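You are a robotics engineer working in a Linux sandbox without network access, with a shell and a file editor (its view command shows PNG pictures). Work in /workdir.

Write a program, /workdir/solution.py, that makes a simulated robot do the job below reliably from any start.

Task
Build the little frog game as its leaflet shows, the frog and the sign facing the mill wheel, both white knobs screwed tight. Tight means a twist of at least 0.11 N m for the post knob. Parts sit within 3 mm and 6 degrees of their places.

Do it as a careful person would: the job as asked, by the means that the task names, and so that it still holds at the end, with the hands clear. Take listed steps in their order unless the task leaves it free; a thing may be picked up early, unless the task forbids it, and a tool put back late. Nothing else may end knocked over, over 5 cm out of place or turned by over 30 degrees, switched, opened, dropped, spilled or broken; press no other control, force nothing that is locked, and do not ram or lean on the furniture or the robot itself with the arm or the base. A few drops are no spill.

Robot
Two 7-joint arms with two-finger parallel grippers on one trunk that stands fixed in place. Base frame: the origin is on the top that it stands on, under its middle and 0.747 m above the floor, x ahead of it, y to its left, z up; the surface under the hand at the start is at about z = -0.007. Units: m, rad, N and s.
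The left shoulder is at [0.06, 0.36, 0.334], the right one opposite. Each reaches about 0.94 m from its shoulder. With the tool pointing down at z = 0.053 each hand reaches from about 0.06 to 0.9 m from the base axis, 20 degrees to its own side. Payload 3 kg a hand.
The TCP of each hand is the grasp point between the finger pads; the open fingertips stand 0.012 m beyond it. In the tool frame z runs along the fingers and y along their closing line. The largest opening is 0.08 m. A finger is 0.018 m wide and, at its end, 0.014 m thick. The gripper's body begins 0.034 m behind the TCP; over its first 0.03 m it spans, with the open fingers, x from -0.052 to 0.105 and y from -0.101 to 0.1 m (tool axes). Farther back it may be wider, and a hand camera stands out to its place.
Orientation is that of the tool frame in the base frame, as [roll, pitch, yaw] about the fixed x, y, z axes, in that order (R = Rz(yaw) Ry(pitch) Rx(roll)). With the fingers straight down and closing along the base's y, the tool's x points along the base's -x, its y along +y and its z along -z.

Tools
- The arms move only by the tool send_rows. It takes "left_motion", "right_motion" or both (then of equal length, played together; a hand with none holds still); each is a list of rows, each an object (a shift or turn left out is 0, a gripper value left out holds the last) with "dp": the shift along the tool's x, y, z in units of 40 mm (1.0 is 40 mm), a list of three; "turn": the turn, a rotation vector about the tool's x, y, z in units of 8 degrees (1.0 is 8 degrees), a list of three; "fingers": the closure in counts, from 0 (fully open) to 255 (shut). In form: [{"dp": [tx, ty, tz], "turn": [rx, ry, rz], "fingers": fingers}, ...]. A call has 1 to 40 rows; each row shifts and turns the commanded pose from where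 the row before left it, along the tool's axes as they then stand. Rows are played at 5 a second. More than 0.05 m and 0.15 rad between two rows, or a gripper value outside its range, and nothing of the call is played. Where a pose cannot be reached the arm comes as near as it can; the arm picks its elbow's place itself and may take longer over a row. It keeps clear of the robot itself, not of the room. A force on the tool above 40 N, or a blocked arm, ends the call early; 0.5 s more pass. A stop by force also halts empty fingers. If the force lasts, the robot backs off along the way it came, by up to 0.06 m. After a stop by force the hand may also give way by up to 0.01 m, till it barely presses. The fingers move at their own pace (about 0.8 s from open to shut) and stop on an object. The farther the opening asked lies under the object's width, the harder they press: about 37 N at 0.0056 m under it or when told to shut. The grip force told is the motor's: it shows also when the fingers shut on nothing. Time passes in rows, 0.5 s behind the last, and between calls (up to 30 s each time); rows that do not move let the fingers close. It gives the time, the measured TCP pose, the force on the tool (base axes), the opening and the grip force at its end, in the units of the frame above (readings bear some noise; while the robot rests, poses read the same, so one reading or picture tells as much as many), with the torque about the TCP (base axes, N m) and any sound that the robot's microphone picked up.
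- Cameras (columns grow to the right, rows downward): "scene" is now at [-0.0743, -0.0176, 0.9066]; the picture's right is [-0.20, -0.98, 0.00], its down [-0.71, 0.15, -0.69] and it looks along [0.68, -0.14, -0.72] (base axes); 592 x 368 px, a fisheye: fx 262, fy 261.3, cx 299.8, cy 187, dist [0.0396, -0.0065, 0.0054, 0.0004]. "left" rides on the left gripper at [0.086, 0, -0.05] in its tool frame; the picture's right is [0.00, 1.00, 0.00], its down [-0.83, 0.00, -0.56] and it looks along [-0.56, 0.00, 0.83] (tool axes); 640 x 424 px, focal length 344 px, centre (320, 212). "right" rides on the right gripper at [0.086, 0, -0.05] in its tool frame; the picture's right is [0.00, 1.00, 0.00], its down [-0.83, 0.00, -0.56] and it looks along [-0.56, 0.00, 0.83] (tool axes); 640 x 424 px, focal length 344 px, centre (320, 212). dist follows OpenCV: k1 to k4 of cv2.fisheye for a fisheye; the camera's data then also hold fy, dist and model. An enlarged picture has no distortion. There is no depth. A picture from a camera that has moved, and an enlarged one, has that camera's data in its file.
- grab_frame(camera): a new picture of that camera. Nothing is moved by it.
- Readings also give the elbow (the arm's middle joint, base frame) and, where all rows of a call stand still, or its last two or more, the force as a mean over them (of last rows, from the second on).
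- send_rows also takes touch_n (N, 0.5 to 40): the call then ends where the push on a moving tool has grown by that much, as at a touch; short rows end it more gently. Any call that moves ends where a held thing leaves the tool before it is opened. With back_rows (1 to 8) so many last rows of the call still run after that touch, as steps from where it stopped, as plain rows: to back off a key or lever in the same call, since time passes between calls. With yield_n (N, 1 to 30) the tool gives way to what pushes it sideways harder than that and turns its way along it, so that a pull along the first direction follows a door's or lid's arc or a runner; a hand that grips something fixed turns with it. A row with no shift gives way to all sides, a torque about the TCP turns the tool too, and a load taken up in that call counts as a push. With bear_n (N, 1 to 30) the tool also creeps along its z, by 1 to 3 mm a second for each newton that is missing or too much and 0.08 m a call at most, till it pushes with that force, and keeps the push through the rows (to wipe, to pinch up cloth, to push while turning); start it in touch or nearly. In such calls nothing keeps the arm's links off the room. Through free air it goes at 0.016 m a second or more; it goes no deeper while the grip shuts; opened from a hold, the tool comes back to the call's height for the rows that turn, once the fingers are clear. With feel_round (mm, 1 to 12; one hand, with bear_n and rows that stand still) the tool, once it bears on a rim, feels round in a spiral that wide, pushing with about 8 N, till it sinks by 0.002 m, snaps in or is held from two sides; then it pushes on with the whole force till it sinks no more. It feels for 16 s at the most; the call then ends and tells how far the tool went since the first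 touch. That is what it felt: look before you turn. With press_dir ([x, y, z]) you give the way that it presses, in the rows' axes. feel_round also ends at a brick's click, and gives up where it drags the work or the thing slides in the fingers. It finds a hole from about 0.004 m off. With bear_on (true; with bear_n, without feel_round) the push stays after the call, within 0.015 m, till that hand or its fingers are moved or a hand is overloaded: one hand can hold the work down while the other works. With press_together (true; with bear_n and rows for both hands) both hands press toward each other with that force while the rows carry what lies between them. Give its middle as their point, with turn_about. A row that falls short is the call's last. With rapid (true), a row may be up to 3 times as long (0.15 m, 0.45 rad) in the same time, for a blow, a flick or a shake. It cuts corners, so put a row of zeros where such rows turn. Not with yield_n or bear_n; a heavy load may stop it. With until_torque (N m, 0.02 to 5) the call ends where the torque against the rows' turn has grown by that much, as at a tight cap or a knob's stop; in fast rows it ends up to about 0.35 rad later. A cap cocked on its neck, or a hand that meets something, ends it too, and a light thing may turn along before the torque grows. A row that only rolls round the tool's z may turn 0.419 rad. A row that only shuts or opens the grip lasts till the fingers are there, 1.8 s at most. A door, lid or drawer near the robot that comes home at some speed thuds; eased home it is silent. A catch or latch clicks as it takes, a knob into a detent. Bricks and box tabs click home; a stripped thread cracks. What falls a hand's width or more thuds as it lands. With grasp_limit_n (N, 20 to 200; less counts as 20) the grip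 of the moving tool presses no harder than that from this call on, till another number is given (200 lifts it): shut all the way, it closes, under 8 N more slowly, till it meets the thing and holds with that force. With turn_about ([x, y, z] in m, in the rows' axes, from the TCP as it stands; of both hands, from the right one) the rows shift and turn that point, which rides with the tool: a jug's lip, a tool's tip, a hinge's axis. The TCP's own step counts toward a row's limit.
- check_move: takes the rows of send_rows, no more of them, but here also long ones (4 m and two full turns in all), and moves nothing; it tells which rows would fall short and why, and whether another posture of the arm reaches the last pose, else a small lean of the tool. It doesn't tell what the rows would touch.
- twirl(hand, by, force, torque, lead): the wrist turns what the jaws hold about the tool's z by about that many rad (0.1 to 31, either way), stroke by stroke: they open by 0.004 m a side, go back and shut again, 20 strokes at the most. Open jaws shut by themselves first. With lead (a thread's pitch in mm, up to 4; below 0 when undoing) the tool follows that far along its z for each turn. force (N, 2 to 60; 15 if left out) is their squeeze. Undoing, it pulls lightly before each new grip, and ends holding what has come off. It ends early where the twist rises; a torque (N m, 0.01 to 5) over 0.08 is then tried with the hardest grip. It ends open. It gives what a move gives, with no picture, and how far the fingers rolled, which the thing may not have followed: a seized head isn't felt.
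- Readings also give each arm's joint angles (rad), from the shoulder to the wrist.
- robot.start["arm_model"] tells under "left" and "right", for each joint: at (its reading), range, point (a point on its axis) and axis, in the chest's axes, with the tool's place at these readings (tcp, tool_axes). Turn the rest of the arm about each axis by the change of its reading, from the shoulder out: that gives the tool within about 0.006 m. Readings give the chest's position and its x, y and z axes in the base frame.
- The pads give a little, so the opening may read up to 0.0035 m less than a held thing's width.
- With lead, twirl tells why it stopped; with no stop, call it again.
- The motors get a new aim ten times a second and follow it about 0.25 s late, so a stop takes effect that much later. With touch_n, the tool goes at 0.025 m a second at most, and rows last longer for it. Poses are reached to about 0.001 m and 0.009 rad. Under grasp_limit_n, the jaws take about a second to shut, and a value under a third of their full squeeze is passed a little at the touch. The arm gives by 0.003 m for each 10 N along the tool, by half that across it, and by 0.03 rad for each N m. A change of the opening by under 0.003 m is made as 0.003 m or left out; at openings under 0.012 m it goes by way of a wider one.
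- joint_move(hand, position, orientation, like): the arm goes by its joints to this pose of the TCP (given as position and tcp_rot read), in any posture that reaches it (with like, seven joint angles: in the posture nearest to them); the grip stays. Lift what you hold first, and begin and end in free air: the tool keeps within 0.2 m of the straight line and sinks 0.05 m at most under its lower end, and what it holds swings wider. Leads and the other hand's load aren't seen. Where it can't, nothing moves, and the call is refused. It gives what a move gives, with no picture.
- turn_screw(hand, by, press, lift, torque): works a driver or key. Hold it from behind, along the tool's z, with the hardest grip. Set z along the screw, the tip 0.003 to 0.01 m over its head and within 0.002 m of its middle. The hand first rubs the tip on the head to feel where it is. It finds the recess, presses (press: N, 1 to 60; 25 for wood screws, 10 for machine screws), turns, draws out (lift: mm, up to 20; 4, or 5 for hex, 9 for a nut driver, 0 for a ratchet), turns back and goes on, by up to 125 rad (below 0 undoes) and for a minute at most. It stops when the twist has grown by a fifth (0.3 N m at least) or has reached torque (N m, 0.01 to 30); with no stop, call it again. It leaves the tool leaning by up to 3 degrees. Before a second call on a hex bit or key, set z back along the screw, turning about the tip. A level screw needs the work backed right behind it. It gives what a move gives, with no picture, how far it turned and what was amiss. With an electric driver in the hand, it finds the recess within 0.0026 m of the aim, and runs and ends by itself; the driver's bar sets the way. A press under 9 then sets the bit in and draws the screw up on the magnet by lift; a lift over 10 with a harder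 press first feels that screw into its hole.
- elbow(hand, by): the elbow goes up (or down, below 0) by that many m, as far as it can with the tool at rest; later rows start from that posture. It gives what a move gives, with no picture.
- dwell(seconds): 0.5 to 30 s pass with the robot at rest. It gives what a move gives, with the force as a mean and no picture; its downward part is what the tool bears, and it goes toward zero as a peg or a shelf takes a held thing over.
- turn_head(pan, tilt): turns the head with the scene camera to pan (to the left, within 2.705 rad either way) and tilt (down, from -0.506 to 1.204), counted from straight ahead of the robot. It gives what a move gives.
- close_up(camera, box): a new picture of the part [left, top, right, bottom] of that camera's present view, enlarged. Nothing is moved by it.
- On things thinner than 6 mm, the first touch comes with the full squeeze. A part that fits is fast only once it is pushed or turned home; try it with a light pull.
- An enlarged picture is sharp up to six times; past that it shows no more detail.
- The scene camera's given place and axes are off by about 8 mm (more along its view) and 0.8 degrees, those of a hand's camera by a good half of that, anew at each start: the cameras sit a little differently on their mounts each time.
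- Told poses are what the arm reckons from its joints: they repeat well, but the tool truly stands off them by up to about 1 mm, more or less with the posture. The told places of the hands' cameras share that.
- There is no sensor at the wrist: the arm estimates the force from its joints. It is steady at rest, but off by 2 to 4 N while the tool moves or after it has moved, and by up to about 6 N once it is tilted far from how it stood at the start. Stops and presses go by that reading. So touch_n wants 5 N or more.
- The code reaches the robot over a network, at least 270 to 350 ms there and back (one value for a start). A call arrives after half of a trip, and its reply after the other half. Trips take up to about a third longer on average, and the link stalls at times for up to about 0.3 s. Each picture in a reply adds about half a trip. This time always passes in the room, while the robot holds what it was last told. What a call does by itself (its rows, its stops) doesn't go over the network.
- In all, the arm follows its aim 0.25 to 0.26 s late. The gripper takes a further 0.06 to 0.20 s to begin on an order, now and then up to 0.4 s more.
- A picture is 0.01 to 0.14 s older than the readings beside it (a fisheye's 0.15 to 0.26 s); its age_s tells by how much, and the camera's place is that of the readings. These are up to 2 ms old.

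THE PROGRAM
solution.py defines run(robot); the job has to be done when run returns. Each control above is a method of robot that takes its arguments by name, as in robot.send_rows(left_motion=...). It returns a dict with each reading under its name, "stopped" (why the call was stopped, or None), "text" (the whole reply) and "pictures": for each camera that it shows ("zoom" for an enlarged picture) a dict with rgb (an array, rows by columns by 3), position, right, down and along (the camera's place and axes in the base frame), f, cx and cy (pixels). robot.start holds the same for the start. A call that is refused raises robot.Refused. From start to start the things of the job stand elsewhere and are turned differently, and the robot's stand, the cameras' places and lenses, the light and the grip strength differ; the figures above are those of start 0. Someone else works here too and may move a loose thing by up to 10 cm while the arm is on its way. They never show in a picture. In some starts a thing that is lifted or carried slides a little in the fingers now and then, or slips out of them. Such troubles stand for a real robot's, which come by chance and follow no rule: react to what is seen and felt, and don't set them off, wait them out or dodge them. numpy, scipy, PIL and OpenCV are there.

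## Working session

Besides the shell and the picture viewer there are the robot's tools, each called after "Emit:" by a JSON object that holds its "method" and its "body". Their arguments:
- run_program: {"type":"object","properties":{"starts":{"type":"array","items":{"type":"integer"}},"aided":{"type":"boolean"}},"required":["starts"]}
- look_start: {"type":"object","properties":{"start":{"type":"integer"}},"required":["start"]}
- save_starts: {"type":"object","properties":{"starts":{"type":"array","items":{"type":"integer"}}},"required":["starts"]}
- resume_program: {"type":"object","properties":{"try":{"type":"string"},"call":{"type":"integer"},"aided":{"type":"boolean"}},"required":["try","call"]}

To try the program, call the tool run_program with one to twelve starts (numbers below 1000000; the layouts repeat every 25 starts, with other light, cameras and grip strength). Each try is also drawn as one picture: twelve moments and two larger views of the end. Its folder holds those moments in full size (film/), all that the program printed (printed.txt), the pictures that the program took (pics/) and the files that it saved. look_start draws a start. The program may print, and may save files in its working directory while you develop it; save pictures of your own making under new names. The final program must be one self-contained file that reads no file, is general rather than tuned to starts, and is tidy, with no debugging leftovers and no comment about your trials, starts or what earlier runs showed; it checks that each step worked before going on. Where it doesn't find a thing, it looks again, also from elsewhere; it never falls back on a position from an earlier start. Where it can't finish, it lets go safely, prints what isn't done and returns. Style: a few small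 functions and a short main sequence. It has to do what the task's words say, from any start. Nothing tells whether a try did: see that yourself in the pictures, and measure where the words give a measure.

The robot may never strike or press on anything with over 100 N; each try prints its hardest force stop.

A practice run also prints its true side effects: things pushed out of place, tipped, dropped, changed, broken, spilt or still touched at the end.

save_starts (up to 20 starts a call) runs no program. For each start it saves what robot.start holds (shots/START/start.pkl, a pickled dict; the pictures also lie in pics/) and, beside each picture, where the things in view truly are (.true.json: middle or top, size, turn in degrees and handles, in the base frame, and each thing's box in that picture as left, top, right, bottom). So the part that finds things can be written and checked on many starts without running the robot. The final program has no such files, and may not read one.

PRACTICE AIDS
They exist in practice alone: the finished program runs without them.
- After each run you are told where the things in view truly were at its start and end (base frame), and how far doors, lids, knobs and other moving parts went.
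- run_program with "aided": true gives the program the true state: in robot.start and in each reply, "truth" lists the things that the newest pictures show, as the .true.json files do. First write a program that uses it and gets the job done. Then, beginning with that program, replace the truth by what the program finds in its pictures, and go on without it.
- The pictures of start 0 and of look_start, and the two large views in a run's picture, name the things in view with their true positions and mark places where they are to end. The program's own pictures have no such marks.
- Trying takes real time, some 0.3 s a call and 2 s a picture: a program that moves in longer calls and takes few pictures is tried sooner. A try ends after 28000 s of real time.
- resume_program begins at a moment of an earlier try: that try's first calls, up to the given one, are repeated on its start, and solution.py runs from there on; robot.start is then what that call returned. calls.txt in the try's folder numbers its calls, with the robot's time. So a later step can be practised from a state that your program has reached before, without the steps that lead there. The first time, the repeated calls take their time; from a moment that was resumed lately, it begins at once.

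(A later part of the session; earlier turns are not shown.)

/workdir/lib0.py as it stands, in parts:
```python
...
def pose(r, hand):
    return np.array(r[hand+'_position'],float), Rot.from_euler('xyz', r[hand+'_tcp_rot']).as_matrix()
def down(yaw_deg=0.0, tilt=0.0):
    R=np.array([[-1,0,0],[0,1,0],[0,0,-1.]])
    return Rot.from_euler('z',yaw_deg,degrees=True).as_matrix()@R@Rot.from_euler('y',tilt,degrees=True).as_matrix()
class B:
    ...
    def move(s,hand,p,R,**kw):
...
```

Emit:
{"method": "run_program", "body": {"starts": [0], "aided": true}}

```text
start 0: the program ran to its end; ended at 17 s after 14 calls; force stops 0; side effects: none; picture: runs/002_start0/film.png
truly, at the start (base frame, m): frog game case middle [0.376, 0.093, 0.078], turned -92.0 degrees; sign panel middle [0.456, 0.361, 0.057], turned -92.0 degrees; side panel middle [0.336, 0.365, 0.022], turned -92.0 degrees; side panel middle [0.396, 0.363, 0.022], turned -92.0 degrees; brass frog middle [0.461, -0.109, 0.028], turned -87.0 degrees; brass bridge middle [0.332, -0.147, 0.022], turned -114.0 degrees; brass bridge middle [0.341, -0.279, 0.009], turned 108.0 degrees; mill wheel middle [0.401, -0.167, 0.024], turned -87.0 degrees; brass sun middle [0.474, -0.219, 0.035], turned -87.0 degrees; post knob middle [0.314, -0.073, 0.018], turned 88.0 degrees; post knob middle [0.449, -0.284, 0.013], turned 179.0 degrees; pump piston leaflet middle [0.679, -0.188, 0.125], turned -92.0 degrees; frog game leaflet middle [0.685, 0.401, 0.125], turned -92.0 degrees; figure board middle [0.406, -0.167, 0.012], turned -87.0 degrees; panel rack middle [0.396, 0.363, 0.004], turned -92.0 degrees
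truly, at the end (base frame, m): frog game case middle [0.376, 0.093, 0.078], turned -92.0 degrees; sign panel middle [0.456, 0.361, 0.057], turned -92.0 degrees; side panel middle [0.336, 0.365, 0.022], turned -92.0 degrees; side panel middle [0.396, 0.363, 0.022], turned -92.0 degrees; brass frog middle [0.461, -0.109, 0.028], turned -87.0 degrees; brass bridge middle [0.332, -0.147, 0.022], turned -114.0 degrees; brass bridge middle [0.341, -0.279, 0.009], turned 108.0 degrees; mill wheel middle [0.401, -0.167, 0.024], turned -87.0 degrees; brass sun middle [0.474, -0.219, 0.035], turned -87.0 degrees; post knob middle [0.314, -0.073, 0.018], turned 88.0 degrees; post knob middle [0.449, -0.284, 0.013], turned 179.0 degrees; panel rack middle [0.396, 0.363, 0.004], turned -92.0 degrees; frog game leaflet middle [0.685, 0.401, 0.125], turned -92.0 degrees; figure board middle [0.406, -0.167, 0.012], turned -87.0 degrees
056, 0.3222]
left_tcp_rot: [-3.141, 0.0, 3.141]
left_ft_force: [0.0, -0.1, 0.0]
left_ft_torque: [0.0, 0.0, 0.0]
left_grip_width: 0.0801
left_gripper_force: 0.1
left_joint angles: [0.164, 0.075, 0.113, 2.002, -0.009, 1.066, 0.281]
left_elbow: [0.1619, 0.334, 0.6429]
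right_position: [0.582, -0.345, 0.2959]
right_tcp_rot: [-3.141, 0.0, -3.141]
right_ft_force: [0.0, 0.0, 0.1]
right_ft_torque: [-0.02, 0.0, 0.0]
right_grip_width: 0.0801
right_gripper_force: 0.0
right_joint angles: [0.03, -0.037, 0.0, 2.21, 0.0, 0.967, 0.028]
right_elbow: [0.131, -0.3578, 0.653]
chest position: [-0.0, -0.0, 0.334]
chest axes: [[1.0, 0.0, 0.0], [0.0, 1.0, 0.0], [0.0, 0.0, 1.0]]
head pan, tilt: [0.099, 0.998] []
move left [0.45 0.4  0.35] err [-0.1  0.   0.1] [ 0.08  0.12 -0.02] None 4.2 []
time_s: 4.2
left_position: [0.4499, 0.4, 0.3501]
left_tcp_rot: [-3.14, 0.347, 3.142]
left_ft_force: [-1.0, 0.1, -1.1]
left_ft_torque: [0.02, -0.16, -0.05]
left_grip_width: 0.0801
left_gripper_force: 0.1
left_joint angles: [0.007, -0.691, -0.122, 2.766, -0.063, 0.716, -0.061]
left_elbow: [-0.078, 0.371, 0.63]
right_position: [0.582, -0.3448, 0.2958]
right_tcp_rot: [-3.141, 0.0, -3.141]
right_ft_force: [-0.1, -0.6, -0.7]
right_ft_torque: [0.05, 0.07, -0.06]
right_grip_width: 0.0801
right_gripper_force: 0.1
right_joint angles: [0.03, -0.035, 0.0, 2.21, 0.0, 0.967, 0.028]
right_elbow: [0.131, -0.3578, 0.653]
left joints allow a turn about the tool's z of: [4.363, -2.967]
chest position: [-0.0, -0.0, 0.334]
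chest axes: [[1.0, 0.0001, 0.0], [-0.0001, 1.0, 0.0], [0.0, 0.0, 1.0]]
head pan, tilt: [0.099, 0.998]
taken dict_keys(['stopped', 'text', 'taken', 'truth', 'pictures'])
2.83 times; it has an f, cx and cy of its own {'position': array([0.3525, 0.4002, 0.3683]), 'right': array([ 0.0013,  1.    , -0.0021]), 'down': array([0.5856, 0.001 , 0.8107]), 'along': array([ 0.8107, -0.0023, -0.5856]), 'f': 973.3, 'cx': 9.1, 'cy': 33.9, 'age_s': 0.037, 'rgb': (424, 640, 3)}
2.24 times; it has an f, cx and cy of its own {'position': array([-0.0849,  0.0074,  0.8911]), 'right': array([ 0.0988, -0.9951,  0.    ]), 'down': array([-0.8366, -0.0831, -0.5415]), 'along': array([ 0.5389,  0.0535, -0.8407]), 'f': 586.4, 'cx': 295.3, 'cy': 275.1, 'age_s': 0.169, 'rgb': (592, 592, 3)}
move right [ 0.4  -0.17  0.22] err [-0.3 -0.4 -0.4] [ 0.22 -0.   -0.03] None 10.4 []
move right [0.38 0.09 0.28] err [1.  0.2 1.3] [ 0.22 -0.   -0.03] None 13.8 []
move left [0.38 0.4  0.22] err [0.3 0.2 0. ] [ 0.11 -0.2  -0.09] None 16.4 []
```

```bash
cd /workdir; ls -R runs | head -70; cat runs/002_start0/calls.txt; head -30 runs/002_start0/printed.txt
```

```text
runs:
002_start0

runs/002_start0:
calls.txt
film
film.png
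pics
printed.txt
solution.py

runs/002_start0/film:
00_0s.png
01_0s.png
02_5s.png
03_5s.png
04_5s.png
05_10s.png
06_10s.png
07_16s.png
08_16s.png
09_16s.png
10_17s.png
11_17s.png

runs/002_start0/pics:
000_left.json
000_left.png
000_right.json
000_right.png
000_scene.json
000_scene.png
003_left.json
003_left.png
004_zoom.json
004_zoom.png
006_zoom.json
006_zoom.png
007_zoom.json
007_zoom.png
008_zoom.json
008_zoom.png
009_zoom.json
009_zoom.png
012_right.json
012_right.png
014_right.json
014_right.png
017_left.json
017_left.png
1 1.5 s turn_head
2 4.2 s send_rows
3 4.6 s grab_frame
4 5.1 s close_up
5 5.7 s close_up
6 6.3 s close_up
7 6.9 s close_up
8 7.5 s close_up
9 10.4 s send_rows
10 10.8 s grab_frame
11 13.8 s send_rows
12 14.2 s grab_frame
13 16.4 s send_rows
14 16.9 s grab_frame
time_s: 1.5
left_position: [0.6084, 0.2056, 0.3222]
left_tcp_rot: [-3.141, 0.0, 3.141]
left_ft_force: [0.0, -0.1, 0.0]
left_ft_torque: [0.0, 0.0, 0.0]
left_grip_width: 0.0801
left_gripper_force: 0.1
left_joint angles: [0.164, 0.075, 0.113, 2.002, -0.009, 1.066, 0.281]
left_elbow: [0.1619, 0.334, 0.6429]
right_position: [0.582, -0.345, 0.2959]
right_tcp_rot: [-3.141, 0.0, -3.141]
right_ft_force: [0.0, 0.0, 0.1]
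right_ft_torque: [-0.02, 0.0, 0.0]
right_grip_width: 0.0801
right_gripper_force: 0.0
right_joint angles: [0.03, -0.037, 0.0, 2.21, 0.0, 0.967, 0.028]
right_elbow: [0.131, -0.3578, 0.653]
chest position: [-0.0, -0.0, 0.334]
chest axes: [[1.0, 0.0, 0.0], [0.0, 1.0, 0.0], [0.0, 0.0, 1.0]]
head pan, tilt: [0.099, 0.998] []
move left [0.45 0.4  0.35] err [-0.1  0.   0.1] [ 0.08  0.12 -0.02] None 4.2 []
time_s: 4.2
left_position: [0.4499, 0.4, 0.3501]
left_tcp_rot: [-3.14, 0.347, 3.142]
left_ft_force: [-1.0, 0.1, -1.1]
left_ft_torque: [0.02, -0.16, -0.05]
left_grip_width: 0.0801
left_gripper_force: 0.1
left_joint angles: [0.007, -0.691, -0.122, 2.766, -0.063, 0.716, -0.061]
left_elbow: [-0.078, 0.371, 0.63]
```

View /workdir/runs/002_start0/film.png

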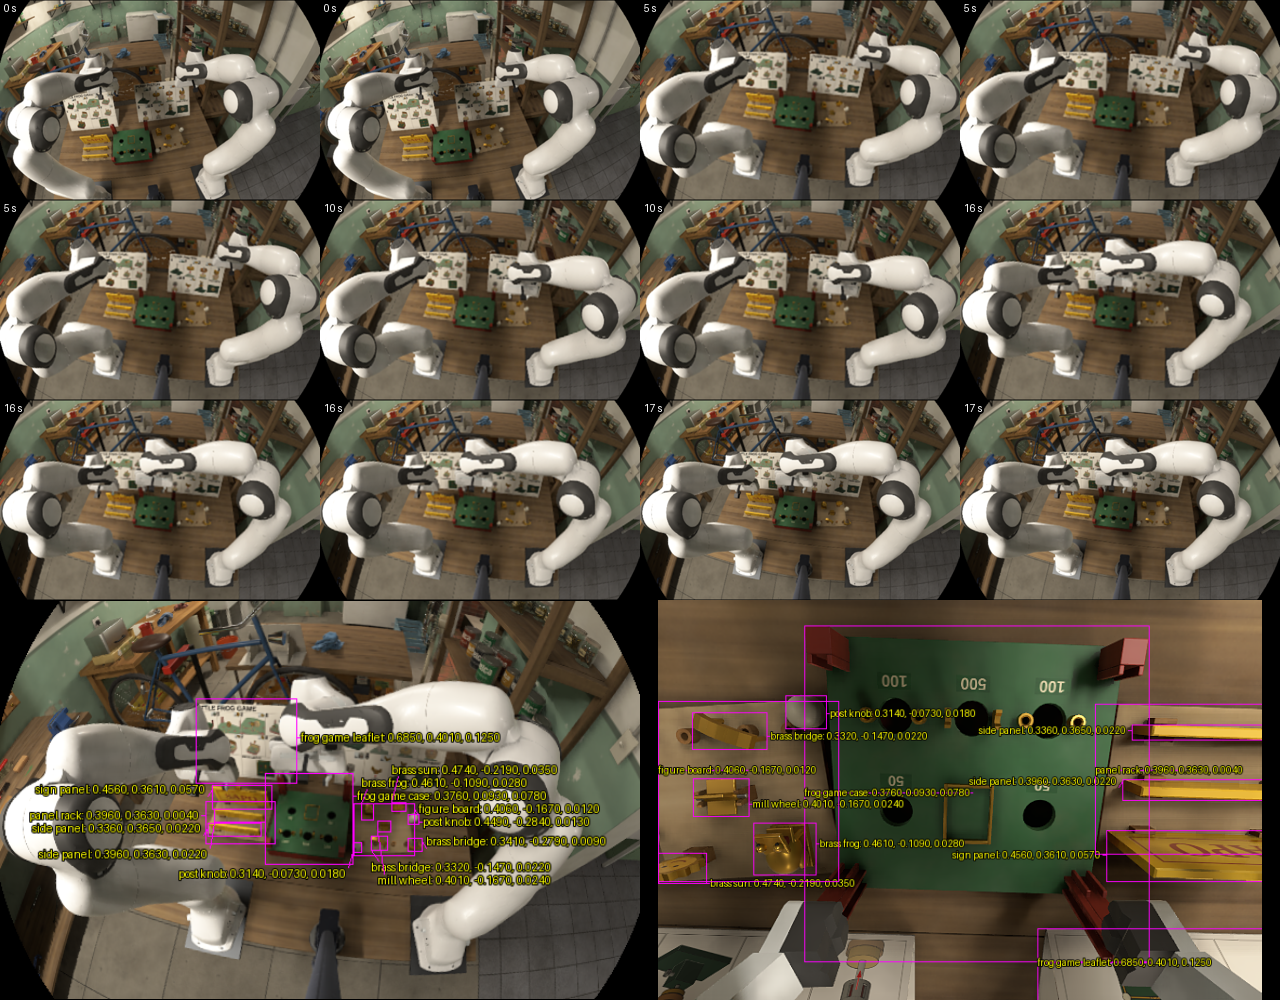

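```bash
cd /workdir; cat > mont.py <<'EOF'
import sys, cv2, numpy as np
# mont.py out cols rot files...
out,cols,rot=sys.argv[1],int(sys.argv[2]),int(sys.argv[3])
ims=[cv2.imread(f) for f in sys.argv[4:]]
if rot: ims=[np.ascontiguousarray(i[::-1,::-1]) for i in ims]
h=max(i.shape[0] for i in ims); w=max(i.shape[1] for i in ims)
o=[]
for i,f in zip(ims,sys.argv[4:]):
    c=np.zeros((h,w,3),np.uint8); c[:i.shape[0],:i.shape[1]]=i
    cv2.putText(c,'/'.join(f.split('/')[-3:])[-34:],(3,12),0,0.4,(0,255,255),1); o.append(c)
while len(o)%cols: o.append(np.zeros((h,w,3),np.uint8))
cv2.imwrite(out,np.vstack([np.hstack(o[i:i+cols]) for i in range(0,len(o),cols)]))
EOF
P=runs/002_start0/pics; python3 mont.py v/a.png 2 1 $P/008_zoom.png $P/007_zoom.png $P/006_zoom.png $P/004_zoom.png $P/003_left.png; python3 mont.py v/b.png 2 1 $P/012_right.png $P/014_right.png $P/017_left.png $P/009_zoom.png
```

```text
(no output)
```

View /workdir/v/a.png

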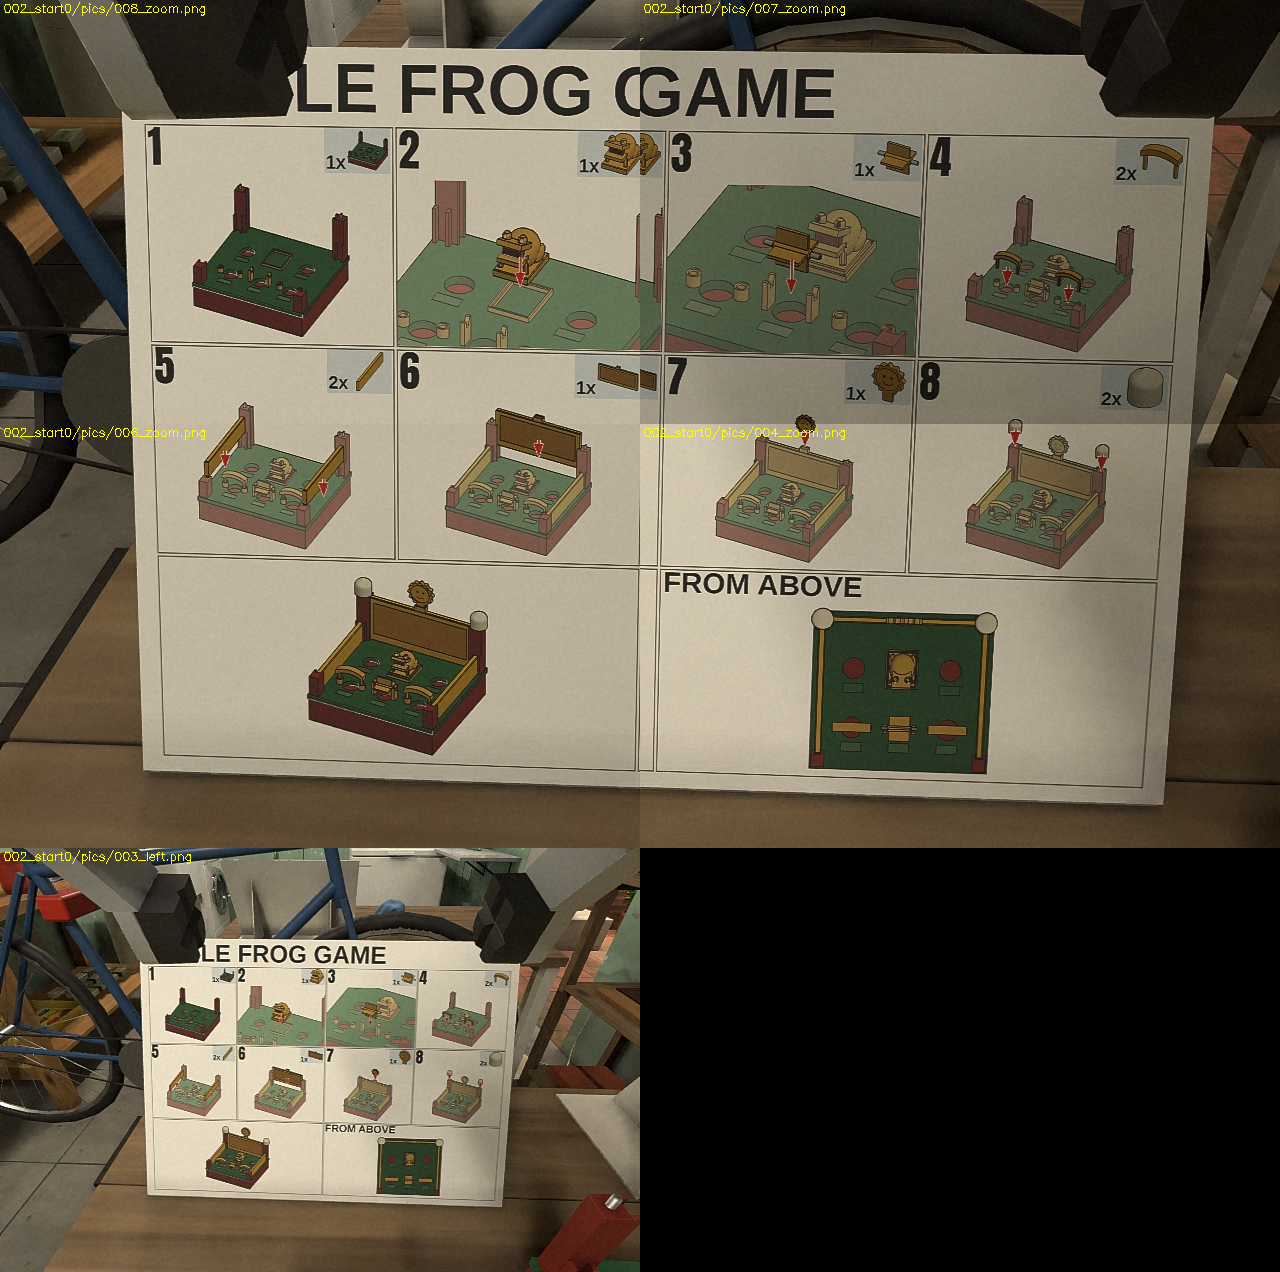

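View /workdir/v/b.png

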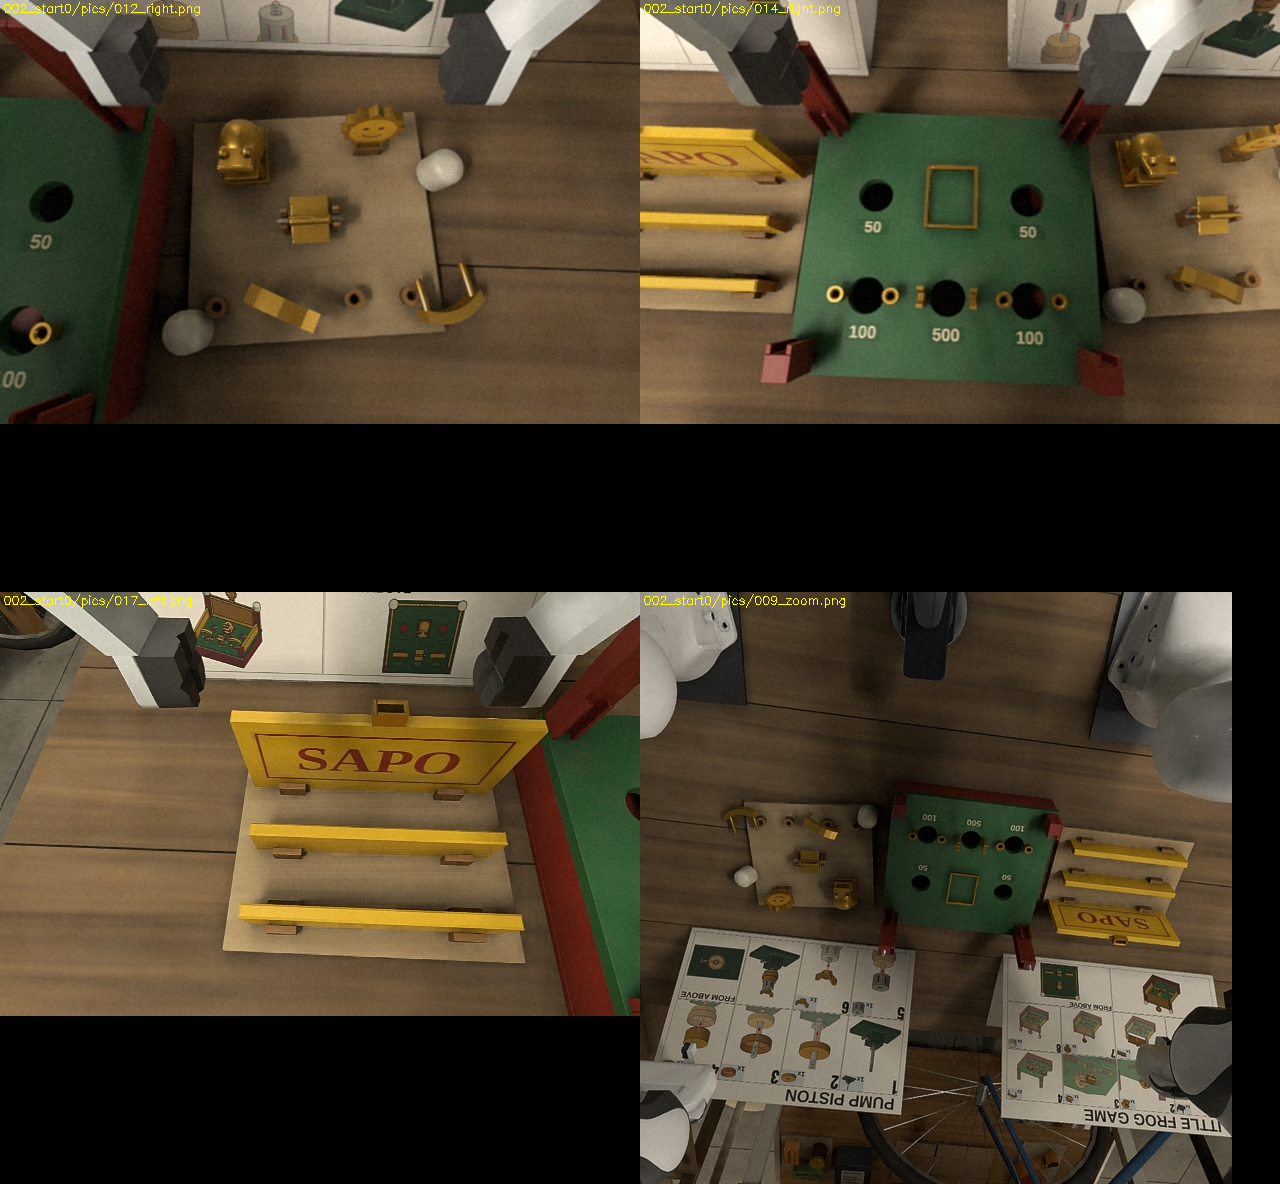

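```bash
cd /workdir; pip list 2>/dev/null | head -60; which gcc g++ cc; free -g; cat >> lib0.py <<'EOF'
CAM=np.array([0.086,0,-0.05]); ALONG=np.array([-0.5627,0,0.8267])
def viewpose(T,yaw,tilt,d):
    R=down(yaw,tilt); return np.array(T)-d*R@ALONG-R@CAM, R
LOG=[]
def shot(b,hand,name,T=None,half=None):
    p,R=pose(b.r,hand)
    if T is None:
        r=b.robot.grab_frame(camera=hand); pic=r['pictures'][hand]
    else:
        c=p+R@CAM; al=R@ALONG; ri=R[:,1]; dn=np.cross(al,ri)
        v=np.array(T)-c; z=v@al; u=320+344*v@ri/z; w=212+344*v@dn/z; h=344*half/z
        box=[max(0,u-h*1.5),max(0,w-h),min(640,u+h*1.5),min(424,w+h)]
        r=b.robot.close_up(camera=hand,box=[int(x) for x in box]); pic=r['pictures']['zoom']
    LOG.append(dict(name=name,hand=hand,pic=pic,r={k:v for k,v in b.r.items() if k not in('pictures','truth')},truth=r.get('truth')))
    cv2.imwrite(f'{name}.png',pic['rgb'][:,:,::-1])
    return r
def dump():
    pickle.dump(LOG,open('log.pkl','wb'))
EOF
cat lib0.py > solution.py; cat >> solution.py <<'EOF'
def run(robot):
    t0=time.time()
    b=B(robot)
    b.move('left',[0.40,0.50,0.35],down(0,0))
    C=np.array([0.376,0.093,0.055])
    Rc=Rot.from_euler('z',-92,degrees=True).as_matrix()
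    def cp(x,y,z): return np.array([0.376,0.093,-0.007])+Rc@np.array([x,y,z])
    b.move('right',[0.45,-0.2,0.36],down(0,0))
    for i,(yaw,tilt,d) in enumerate([(0,34,0.36),(0,0,0.36),(90,34,0.36),(90,0,0.36),(140,0,0.38),(-45,10,0.36),(-90,0,0.36)]):
        b.move('right',*viewpose(C,yaw,tilt,d))
        b.r=robot.dwell(seconds=0.5)
        r=shot(b,'right',f'c{i}')
        if i==0: print(r['truth'])
        if i in (0,1,3,4):
            shot(b,'right',f'c{i}_frame',cp(0,0.035,0.06),0.045)
            shot(b,'right',f'c{i}_fork',cp(0,-0.055,0.07),0.04)
            shot(b,'right',f'c{i}_sockR',cp(0.075,-0.055,0.07),0.04)
            shot(b,'right',f'c{i}_sockL',cp(-0.075,-0.055,0.07),0.04)
        if i in (1,3,6):
            s=-1 if i!=6 else 1
            shot(b,'right',f'c{i}_post',cp(s*0.12,0.11,0.12),0.06)
            shot(b,'right',f'c{i}_fpost',cp(s*0.12,-0.11,0.08),0.04)
    for i,(x,y) in enumerate([(0.12,0.11),(-0.12,0.11),(-0.12,-0.11),(0.12,-0.11)]):
        T=cp(x*0.95,y*0.95,0.16 if y>0 else 0.1)
        b.move('right',*viewpose(T,0 if y<0 else 60,34,0.2))
        b.r=robot.dwell(seconds=0.5)
        shot(b,'right',f'p{i}')
        shot(b,'right',f'p{i}_z',T,0.03)
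    dump(); print(time.time()-t0)
EOF
```

```text
               total        used        free      shared  buff/cache   available
Mem:               3           0           3           0           0           3
Swap:              0           0           0which: no gcc in (/usr/local/sbin:/usr/local/bin:/usr/sbin:/usr/bin:/sbin:/bin)
which: no g++ in (/usr/local/sbin:/usr/local/bin:/usr/sbin:/usr/bin:/sbin:/bin)
which: no cc in (/usr/local/sbin:/usr/local/bin:/usr/sbin:/usr/bin:/sbin:/bin)
```

Emit:
{"method": "run_program", "body": {"starts": [0], "aided": true}}

```text
start 0: the program ran to its end; ended at 73 s after 61 calls; force stops 0; side effects: none; picture: runs/003_start0/film.png
truly, at the start (base frame, m): frog game case middle [0.376, 0.093, 0.078], turned -92.0 degrees; sign panel middle [0.456, 0.361, 0.057], turned -92.0 degrees; side panel middle [0.336, 0.365, 0.022], turned -92.0 degrees; side panel middle [0.396, 0.363, 0.022], turned -92.0 degrees; brass frog middle [0.461, -0.109, 0.028], turned -87.0 degrees; brass bridge middle [0.332, -0.147, 0.022], turned -114.0 degrees; brass bridge middle [0.341, -0.279, 0.009], turned 108.0 degrees; mill wheel middle [0.401, -0.167, 0.024], turned -87.0 degrees; brass sun middle [0.474, -0.219, 0.035], turned -87.0 degrees; post knob middle [0.314, -0.073, 0.018], turned 88.0 degrees; post knob middle [0.449, -0.284, 0.013], turned 179.0 degrees; pump piston leaflet middle [0.679, -0.188, 0.125], turned -92.0 degrees; frog game leaflet middle [0.685, 0.401, 0.125], turned -92.0 degrees; figure board middle [0.406, -0.167, 0.012], turned -87.0 degrees; panel rack middle [0.396, 0.363, 0.004], turned -92.0 degrees
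truly, at the end (base frame, m): frog game case middle [0.376, 0.093, 0.078], turned -92.0 degrees; sign panel middle [0.456, 0.361, 0.057], turned -92.0 degrees; side panel middle [0.336, 0.365, 0.022], turned -92.0 degrees; side panel middle [0.396, 0.363, 0.022], turned -92.0 degrees; brass frog middle [0.461, -0.109, 0.028], turned -87.0 degrees; brass bridge middle [0.332, -0.147, 0.022], turned -114.0 degrees; brass bridge middle [0.341, -0.279, 0.009], turned 108.0 degrees; mill wheel middle [0.401, -0.167, 0.024], turned -87.0 degrees; brass sun middle [0.474, -0.219, 0.035], turned -87.0 degrees; post knob middle [0.314, -0.073, 0.018], turned 88.0 degrees; post knob middle [0.449, -0.284, 0.013], turned 179.0 degrees; panel rack middle [0.396, 0.363, 0.004], turned -92.0 degrees; frog game leaflet middle [0.685, 0.401, 0.125], turned -92.0 degrees; figure board middle [0.406, -0.167, 0.012], turned -87.0 degrees
el', 'centre': [0.396, 0.363, 0.022], 'size': [0.194, 0.01, 0.04], 'yaw': -92.0, 'tilt': 0, 'foot_top_z': [0.002, 0.042]}, {'name': 'brass frog', 'centre': [0.461, -0.109, 0.028], 'size': [0.04, 0.056, 0.053], 'yaw': -87.0, 'tilt': 0, 'foot_top_z': [0.002, 0.055]}, {'name': 'brass bridge', 'centre': [0.332, -0.147, 0.022], 'size': [0.056, 0.014, 0.041], 'yaw': -114.0, 'tilt': 0, 'foot_top_z': [0.002, 0.043]}, {'name': 'brass bridge', 'centre': [0.341, -0.279, 0.009], 'size': [0.056, 0.014, 0.041], 'yaw': 108.0, 'tilt': 97, 'foot_top_z': [-0.008, 0.027]}, {'name': 'mill wheel', 'centre': [0.401, -0.167, 0.024], 'size': [0.054, 0.038, 0.038], 'yaw': -87.0, 'tilt': 15, 'foot_top_z': [0.001, 0.047]}, {'name': 'brass sun', 'centre': [0.474, -0.219, 0.035], 'size': [0.052, 0.008, 0.066], 'yaw': -87.0, 'tilt': 0, 'foot_top_z': [0.002, 0.068]}, {'name': 'post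 knob', 'centre': [0.314, -0.073, 0.018], 'size': [0.032, 0.032, 0.032], 'yaw': 88.0, 'tilt': 0, 'foot_top_z': [0.002, 0.034]}, {'name': 'post knob', 'centre': [0.449, -0.284, 0.013], 'size': [0.032, 0.032, 0.032], 'yaw': 179.0, 'tilt': 22, 'foot_top_z': [-0.008, 0.034]}, {'name': 'panel rack', 'centre': [0.396, 0.363, 0.004], 'size': [0.23, 0.17, 0.023], 'yaw': -92.0, 'tilt': 0, 'foot_top_z': [-0.007, 0.016]}, {'name': 'frog game leaflet', 'centre': [0.685, 0.401, 0.125], 'size': [0.42, 0.193, 0.265], 'yaw': -92.0, 'tilt': 0, 'foot_top_z': [-0.007, 0.258]}, {'name': 'figure board', 'centre': [0.406, -0.167, 0.012], 'size': [0.21, 0.2, 0.038], 'yaw': -87.0, 'tilt': 0, 'foot_top_z': [-0.007, 0.031]}]
move right [0.2594 0.093  0.3026] err [ 0.4  0.7 -0. ] [-0.2  -0.46  0.38] None 15.1 []
move right [0.376  0.1348 0.3255] err [ 0.3  0.8 -0.7] [-0.15  0.09 -0.51] None 24.4 []
move right [ 0.376  -0.0236  0.3026] err [ 0.3 -0.4  0.5] [ 0.32 -0.29  0.13] None 28.5 []
move right [0.4739 0.0108 0.3191] err [-0.  -0.  -1.1] [-0.21  0.11 -0.12] None 36.6 []
move right [0.3252 0.1438 0.3191] err [-0.3 -0.3  0.7] [-0.01  0.08 -0.1 ] None 48.8 []
move right [0.376  0.2096 0.3026] err [-0.1 -0.4 -0. ] [ 0.21 -0.17  0.22] None 53.4 []
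move right [0.4977 0.0122 0.2635] err [-91.4 148.2  29.4] [-33.77  -8.59 109.65] None 58.9 []
move right [0.5057 0.2401 0.2635] err [-99.8 -79.3  29.5] [-33.61  -8.69 109.74] None 62.5 []
move right [0.318  0.2106 0.2035] err [ 87.9 -49.8  89.5] [-10.77 -21.35  54.76] None 66.3 []
move right [ 0.3101 -0.0173  0.2035] err [ 95.8 178.1  89.5] [-10.77 -21.35  54.76] None 69.9 []
62.33153510093689
```

```bash
cd /workdir; P=runs/003_start0; ls $P; python3 mont.py v/a.png 3 1 $P/c0.png $P/c1.png $P/c3.png $P/c0_frame.png $P/c1_frame.png $P/c3_frame.png $P/c0_fork.png $P/c1_fork.png $P/c3_fork.png $P/c0_sockR.png $P/c1_sockR.png $P/c3_sockR.png
```

```text
c0.png
c0_fork.png
c0_frame.png
c0_sockL.png
c0_sockR.png
c1.png
c1_fork.png
c1_fpost.png
c1_frame.png
c1_post.png
c1_sockL.png
c1_sockR.png
c2.png
c3.png
c3_fork.png
c3_fpost.png
c3_frame.png
c3_post.png
c3_sockL.png
c3_sockR.png
c4.png
c4_fork.png
c4_frame.png
c4_sockL.png
c4_sockR.png
c5.png
c6.png
c6_fpost.png
c6_post.png
calls.txt
film
film.png
log.pkl
p0.png
p0_z.png
p1.png
p1_z.png
p2.png
p2_z.png
p3.png
p3_z.png
pics
printed.txt
solution.py
```

View /workdir/v/a.png

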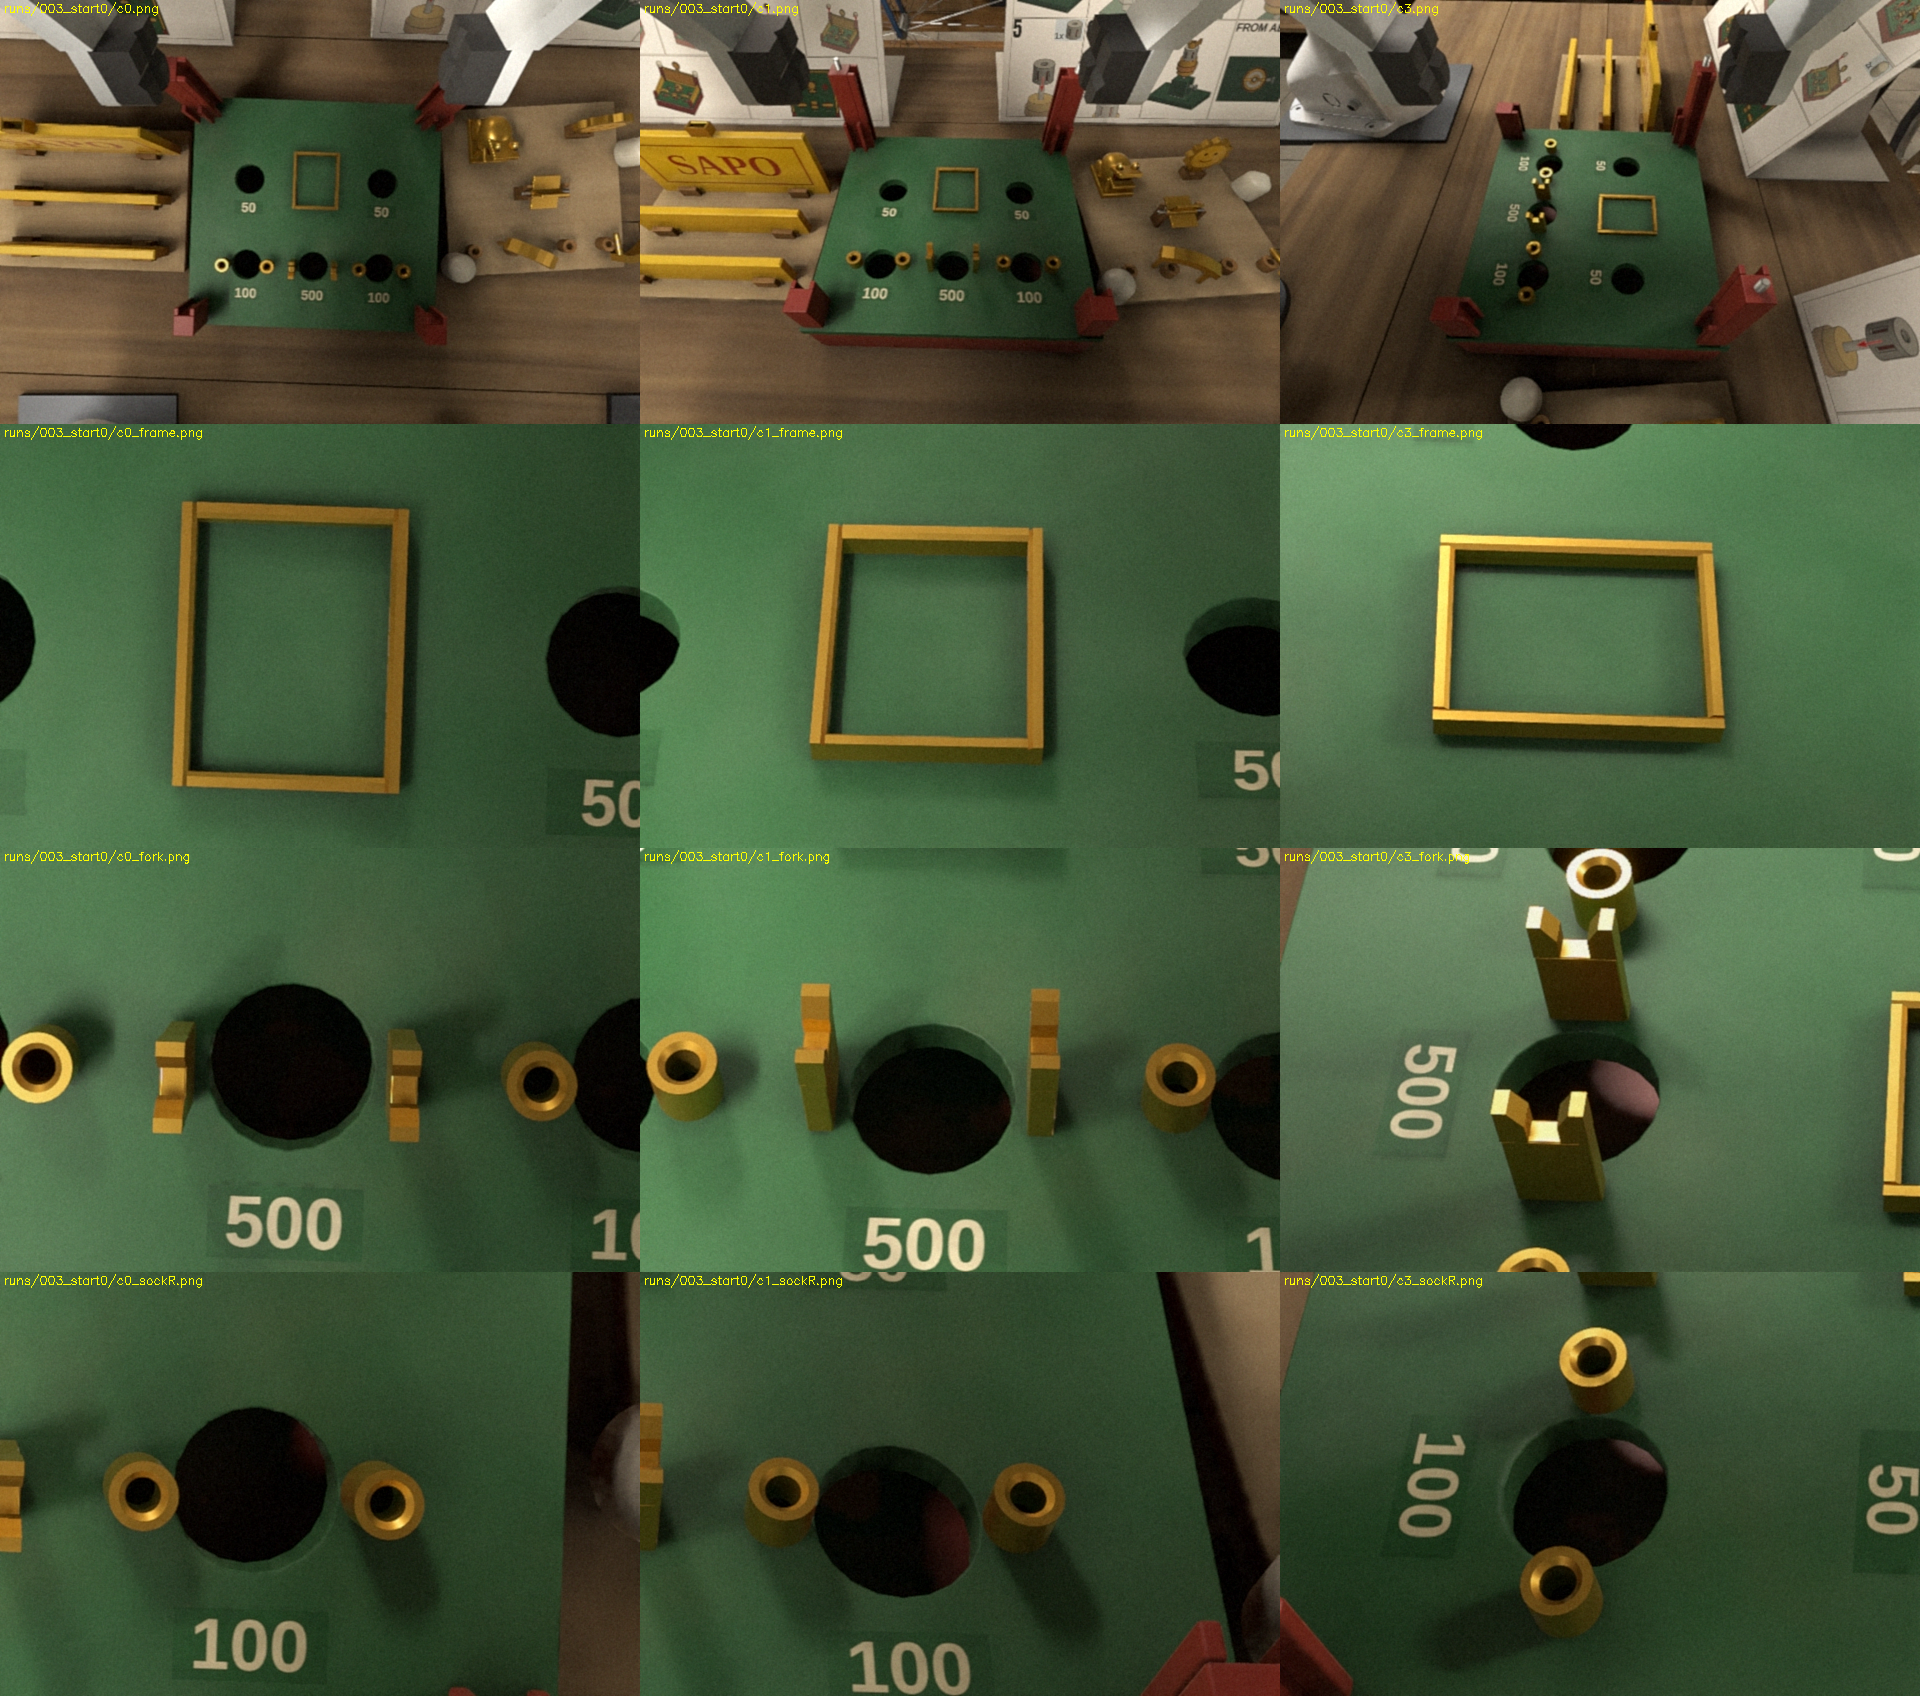

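```bash
cd /workdir; P=runs/003_start0; python3 mont.py v/a.png 3 1 $P/c1_post.png $P/c3_post.png $P/c6_post.png $P/c1_fpost.png $P/c3_fpost.png $P/c6_fpost.png; python3 -c "
import pickle
L=pickle.load(open('$P/log.pkl','rb'))
for l in L:
    if l['name'] in('c6','p0'): print(l['r']['text']); print(l['r'].keys())
"
```

```text
time_s: 54.8
left_position: [0.4007, 0.4998, 0.3497]
left_tcp_rot: [-3.141, 0.0, 3.141]
left_ft_force: [-0.3, -1.4, -0.3]
left_mean force: [-0.26, -1.36, -0.2]
left_ft_torque: [0.24, 0.01, 0.12]
left_grip_width: 0.0801
left_gripper_force: 0.0
left_joint angles: [-0.124, -0.592, -0.237, 2.58, -0.145, 1.145, -0.264]
left_elbow: [-0.0521, 0.3661, 0.6409]
right_position: [0.3756, 0.2093, 0.3027]
right_tcp_rot: [3.141, 0.004, 1.567]
right_ft_force: [0.7, -2.1, -1.0]
right_mean force: [0.72, -2.12, -1.0]
right_ft_torque: [0.29, 0.03, -0.06]
right_grip_width: 0.0801
right_gripper_force: 0.1
right_joint angles: [0.065, 1.319, 1.747, 1.593, -1.312, 1.74, -3.009]
right_elbow: [0.3571, -0.2591, 0.4259]
chest position: [-0.0, -0.0, 0.334]
chest axes: [[1.0, 0.0, 0.0], [0.0, 1.0, 0.0], [0.0, 0.0, 1.0]]
head pan, tilt: [-0.202, 0.808]
dict_keys(['stopped', 'text', 'time_s', 'left_position', 'left_tcp_rot', 'left_ft_force', 'left_mean force', 'left_ft_torque', 'left_grip_width', 'left_gripper_force', 'left_joint angles', 'left_elbow', 'right_position', 'right_tcp_rot', 'right_ft_force', 'right_mean force', 'right_ft_torque', 'right_grip_width', 'right_gripper_force', 'right_joint angles', 'right_elbow', 'chest position', 'chest axes', 'head pan, tilt'])
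time_s: 60.3
left_position: [0.4006, 0.4998, 0.3497]
left_tcp_rot: [-3.141, 0.0, 3.141]
left_ft_force: [-0.4, -0.5, 0.5]
left_mean force: [-0.4, -0.49, 0.43]
left_ft_torque: [0.1, 0.13, 0.18]
left_grip_width: 0.0801
left_gripper_force: 0.0
left_joint angles: [-0.124, -0.593, -0.239, 2.58, -0.145, 1.145, -0.264]
left_elbow: [-0.0521, 0.3661, 0.6409]
right_position: [0.4059, 0.1608, 0.293]
right_tcp_rot: [-2.979, -0.103, 2.166]
right_ft_force: [0.3, -1.5, 0.2]
right_mean force: [0.29, -1.53, 0.14]
right_ft_torque: [0.2, 0.13, -0.1]
right_grip_width: 0.0801
right_gripper_force: 0.0
right_joint angles: [0.056, 1.723, 2.066, 1.595, -1.513, 2.061, -3.641]
right_elbow: [0.3739, -0.2698, 0.325]
chest position: [-0.0, -0.0, 0.334]
chest axes: [[1.0, 0.0, 0.0], [0.0, 1.0, 0.0], [0.0, 0.0, 1.0]]
head pan, tilt: [-0.202, 0.808]
dict_keys(['stopped', 'text', 'time_s', 'left_position', 'left_tcp_rot', 'left_ft_force', 'left_mean force', 'left_ft_torque', 'left_grip_width', 'left_gripper_force', 'left_joint angles', 'left_elbow', 'right_position', 'right_tcp_rot', 'right_ft_force', 'right_mean force', 'right_ft_torque', 'right_grip_width', 'right_gripper_force', 'right_joint angles', 'right_elbow', 'chest position', 'chest axes', 'head pan, tilt'])
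```

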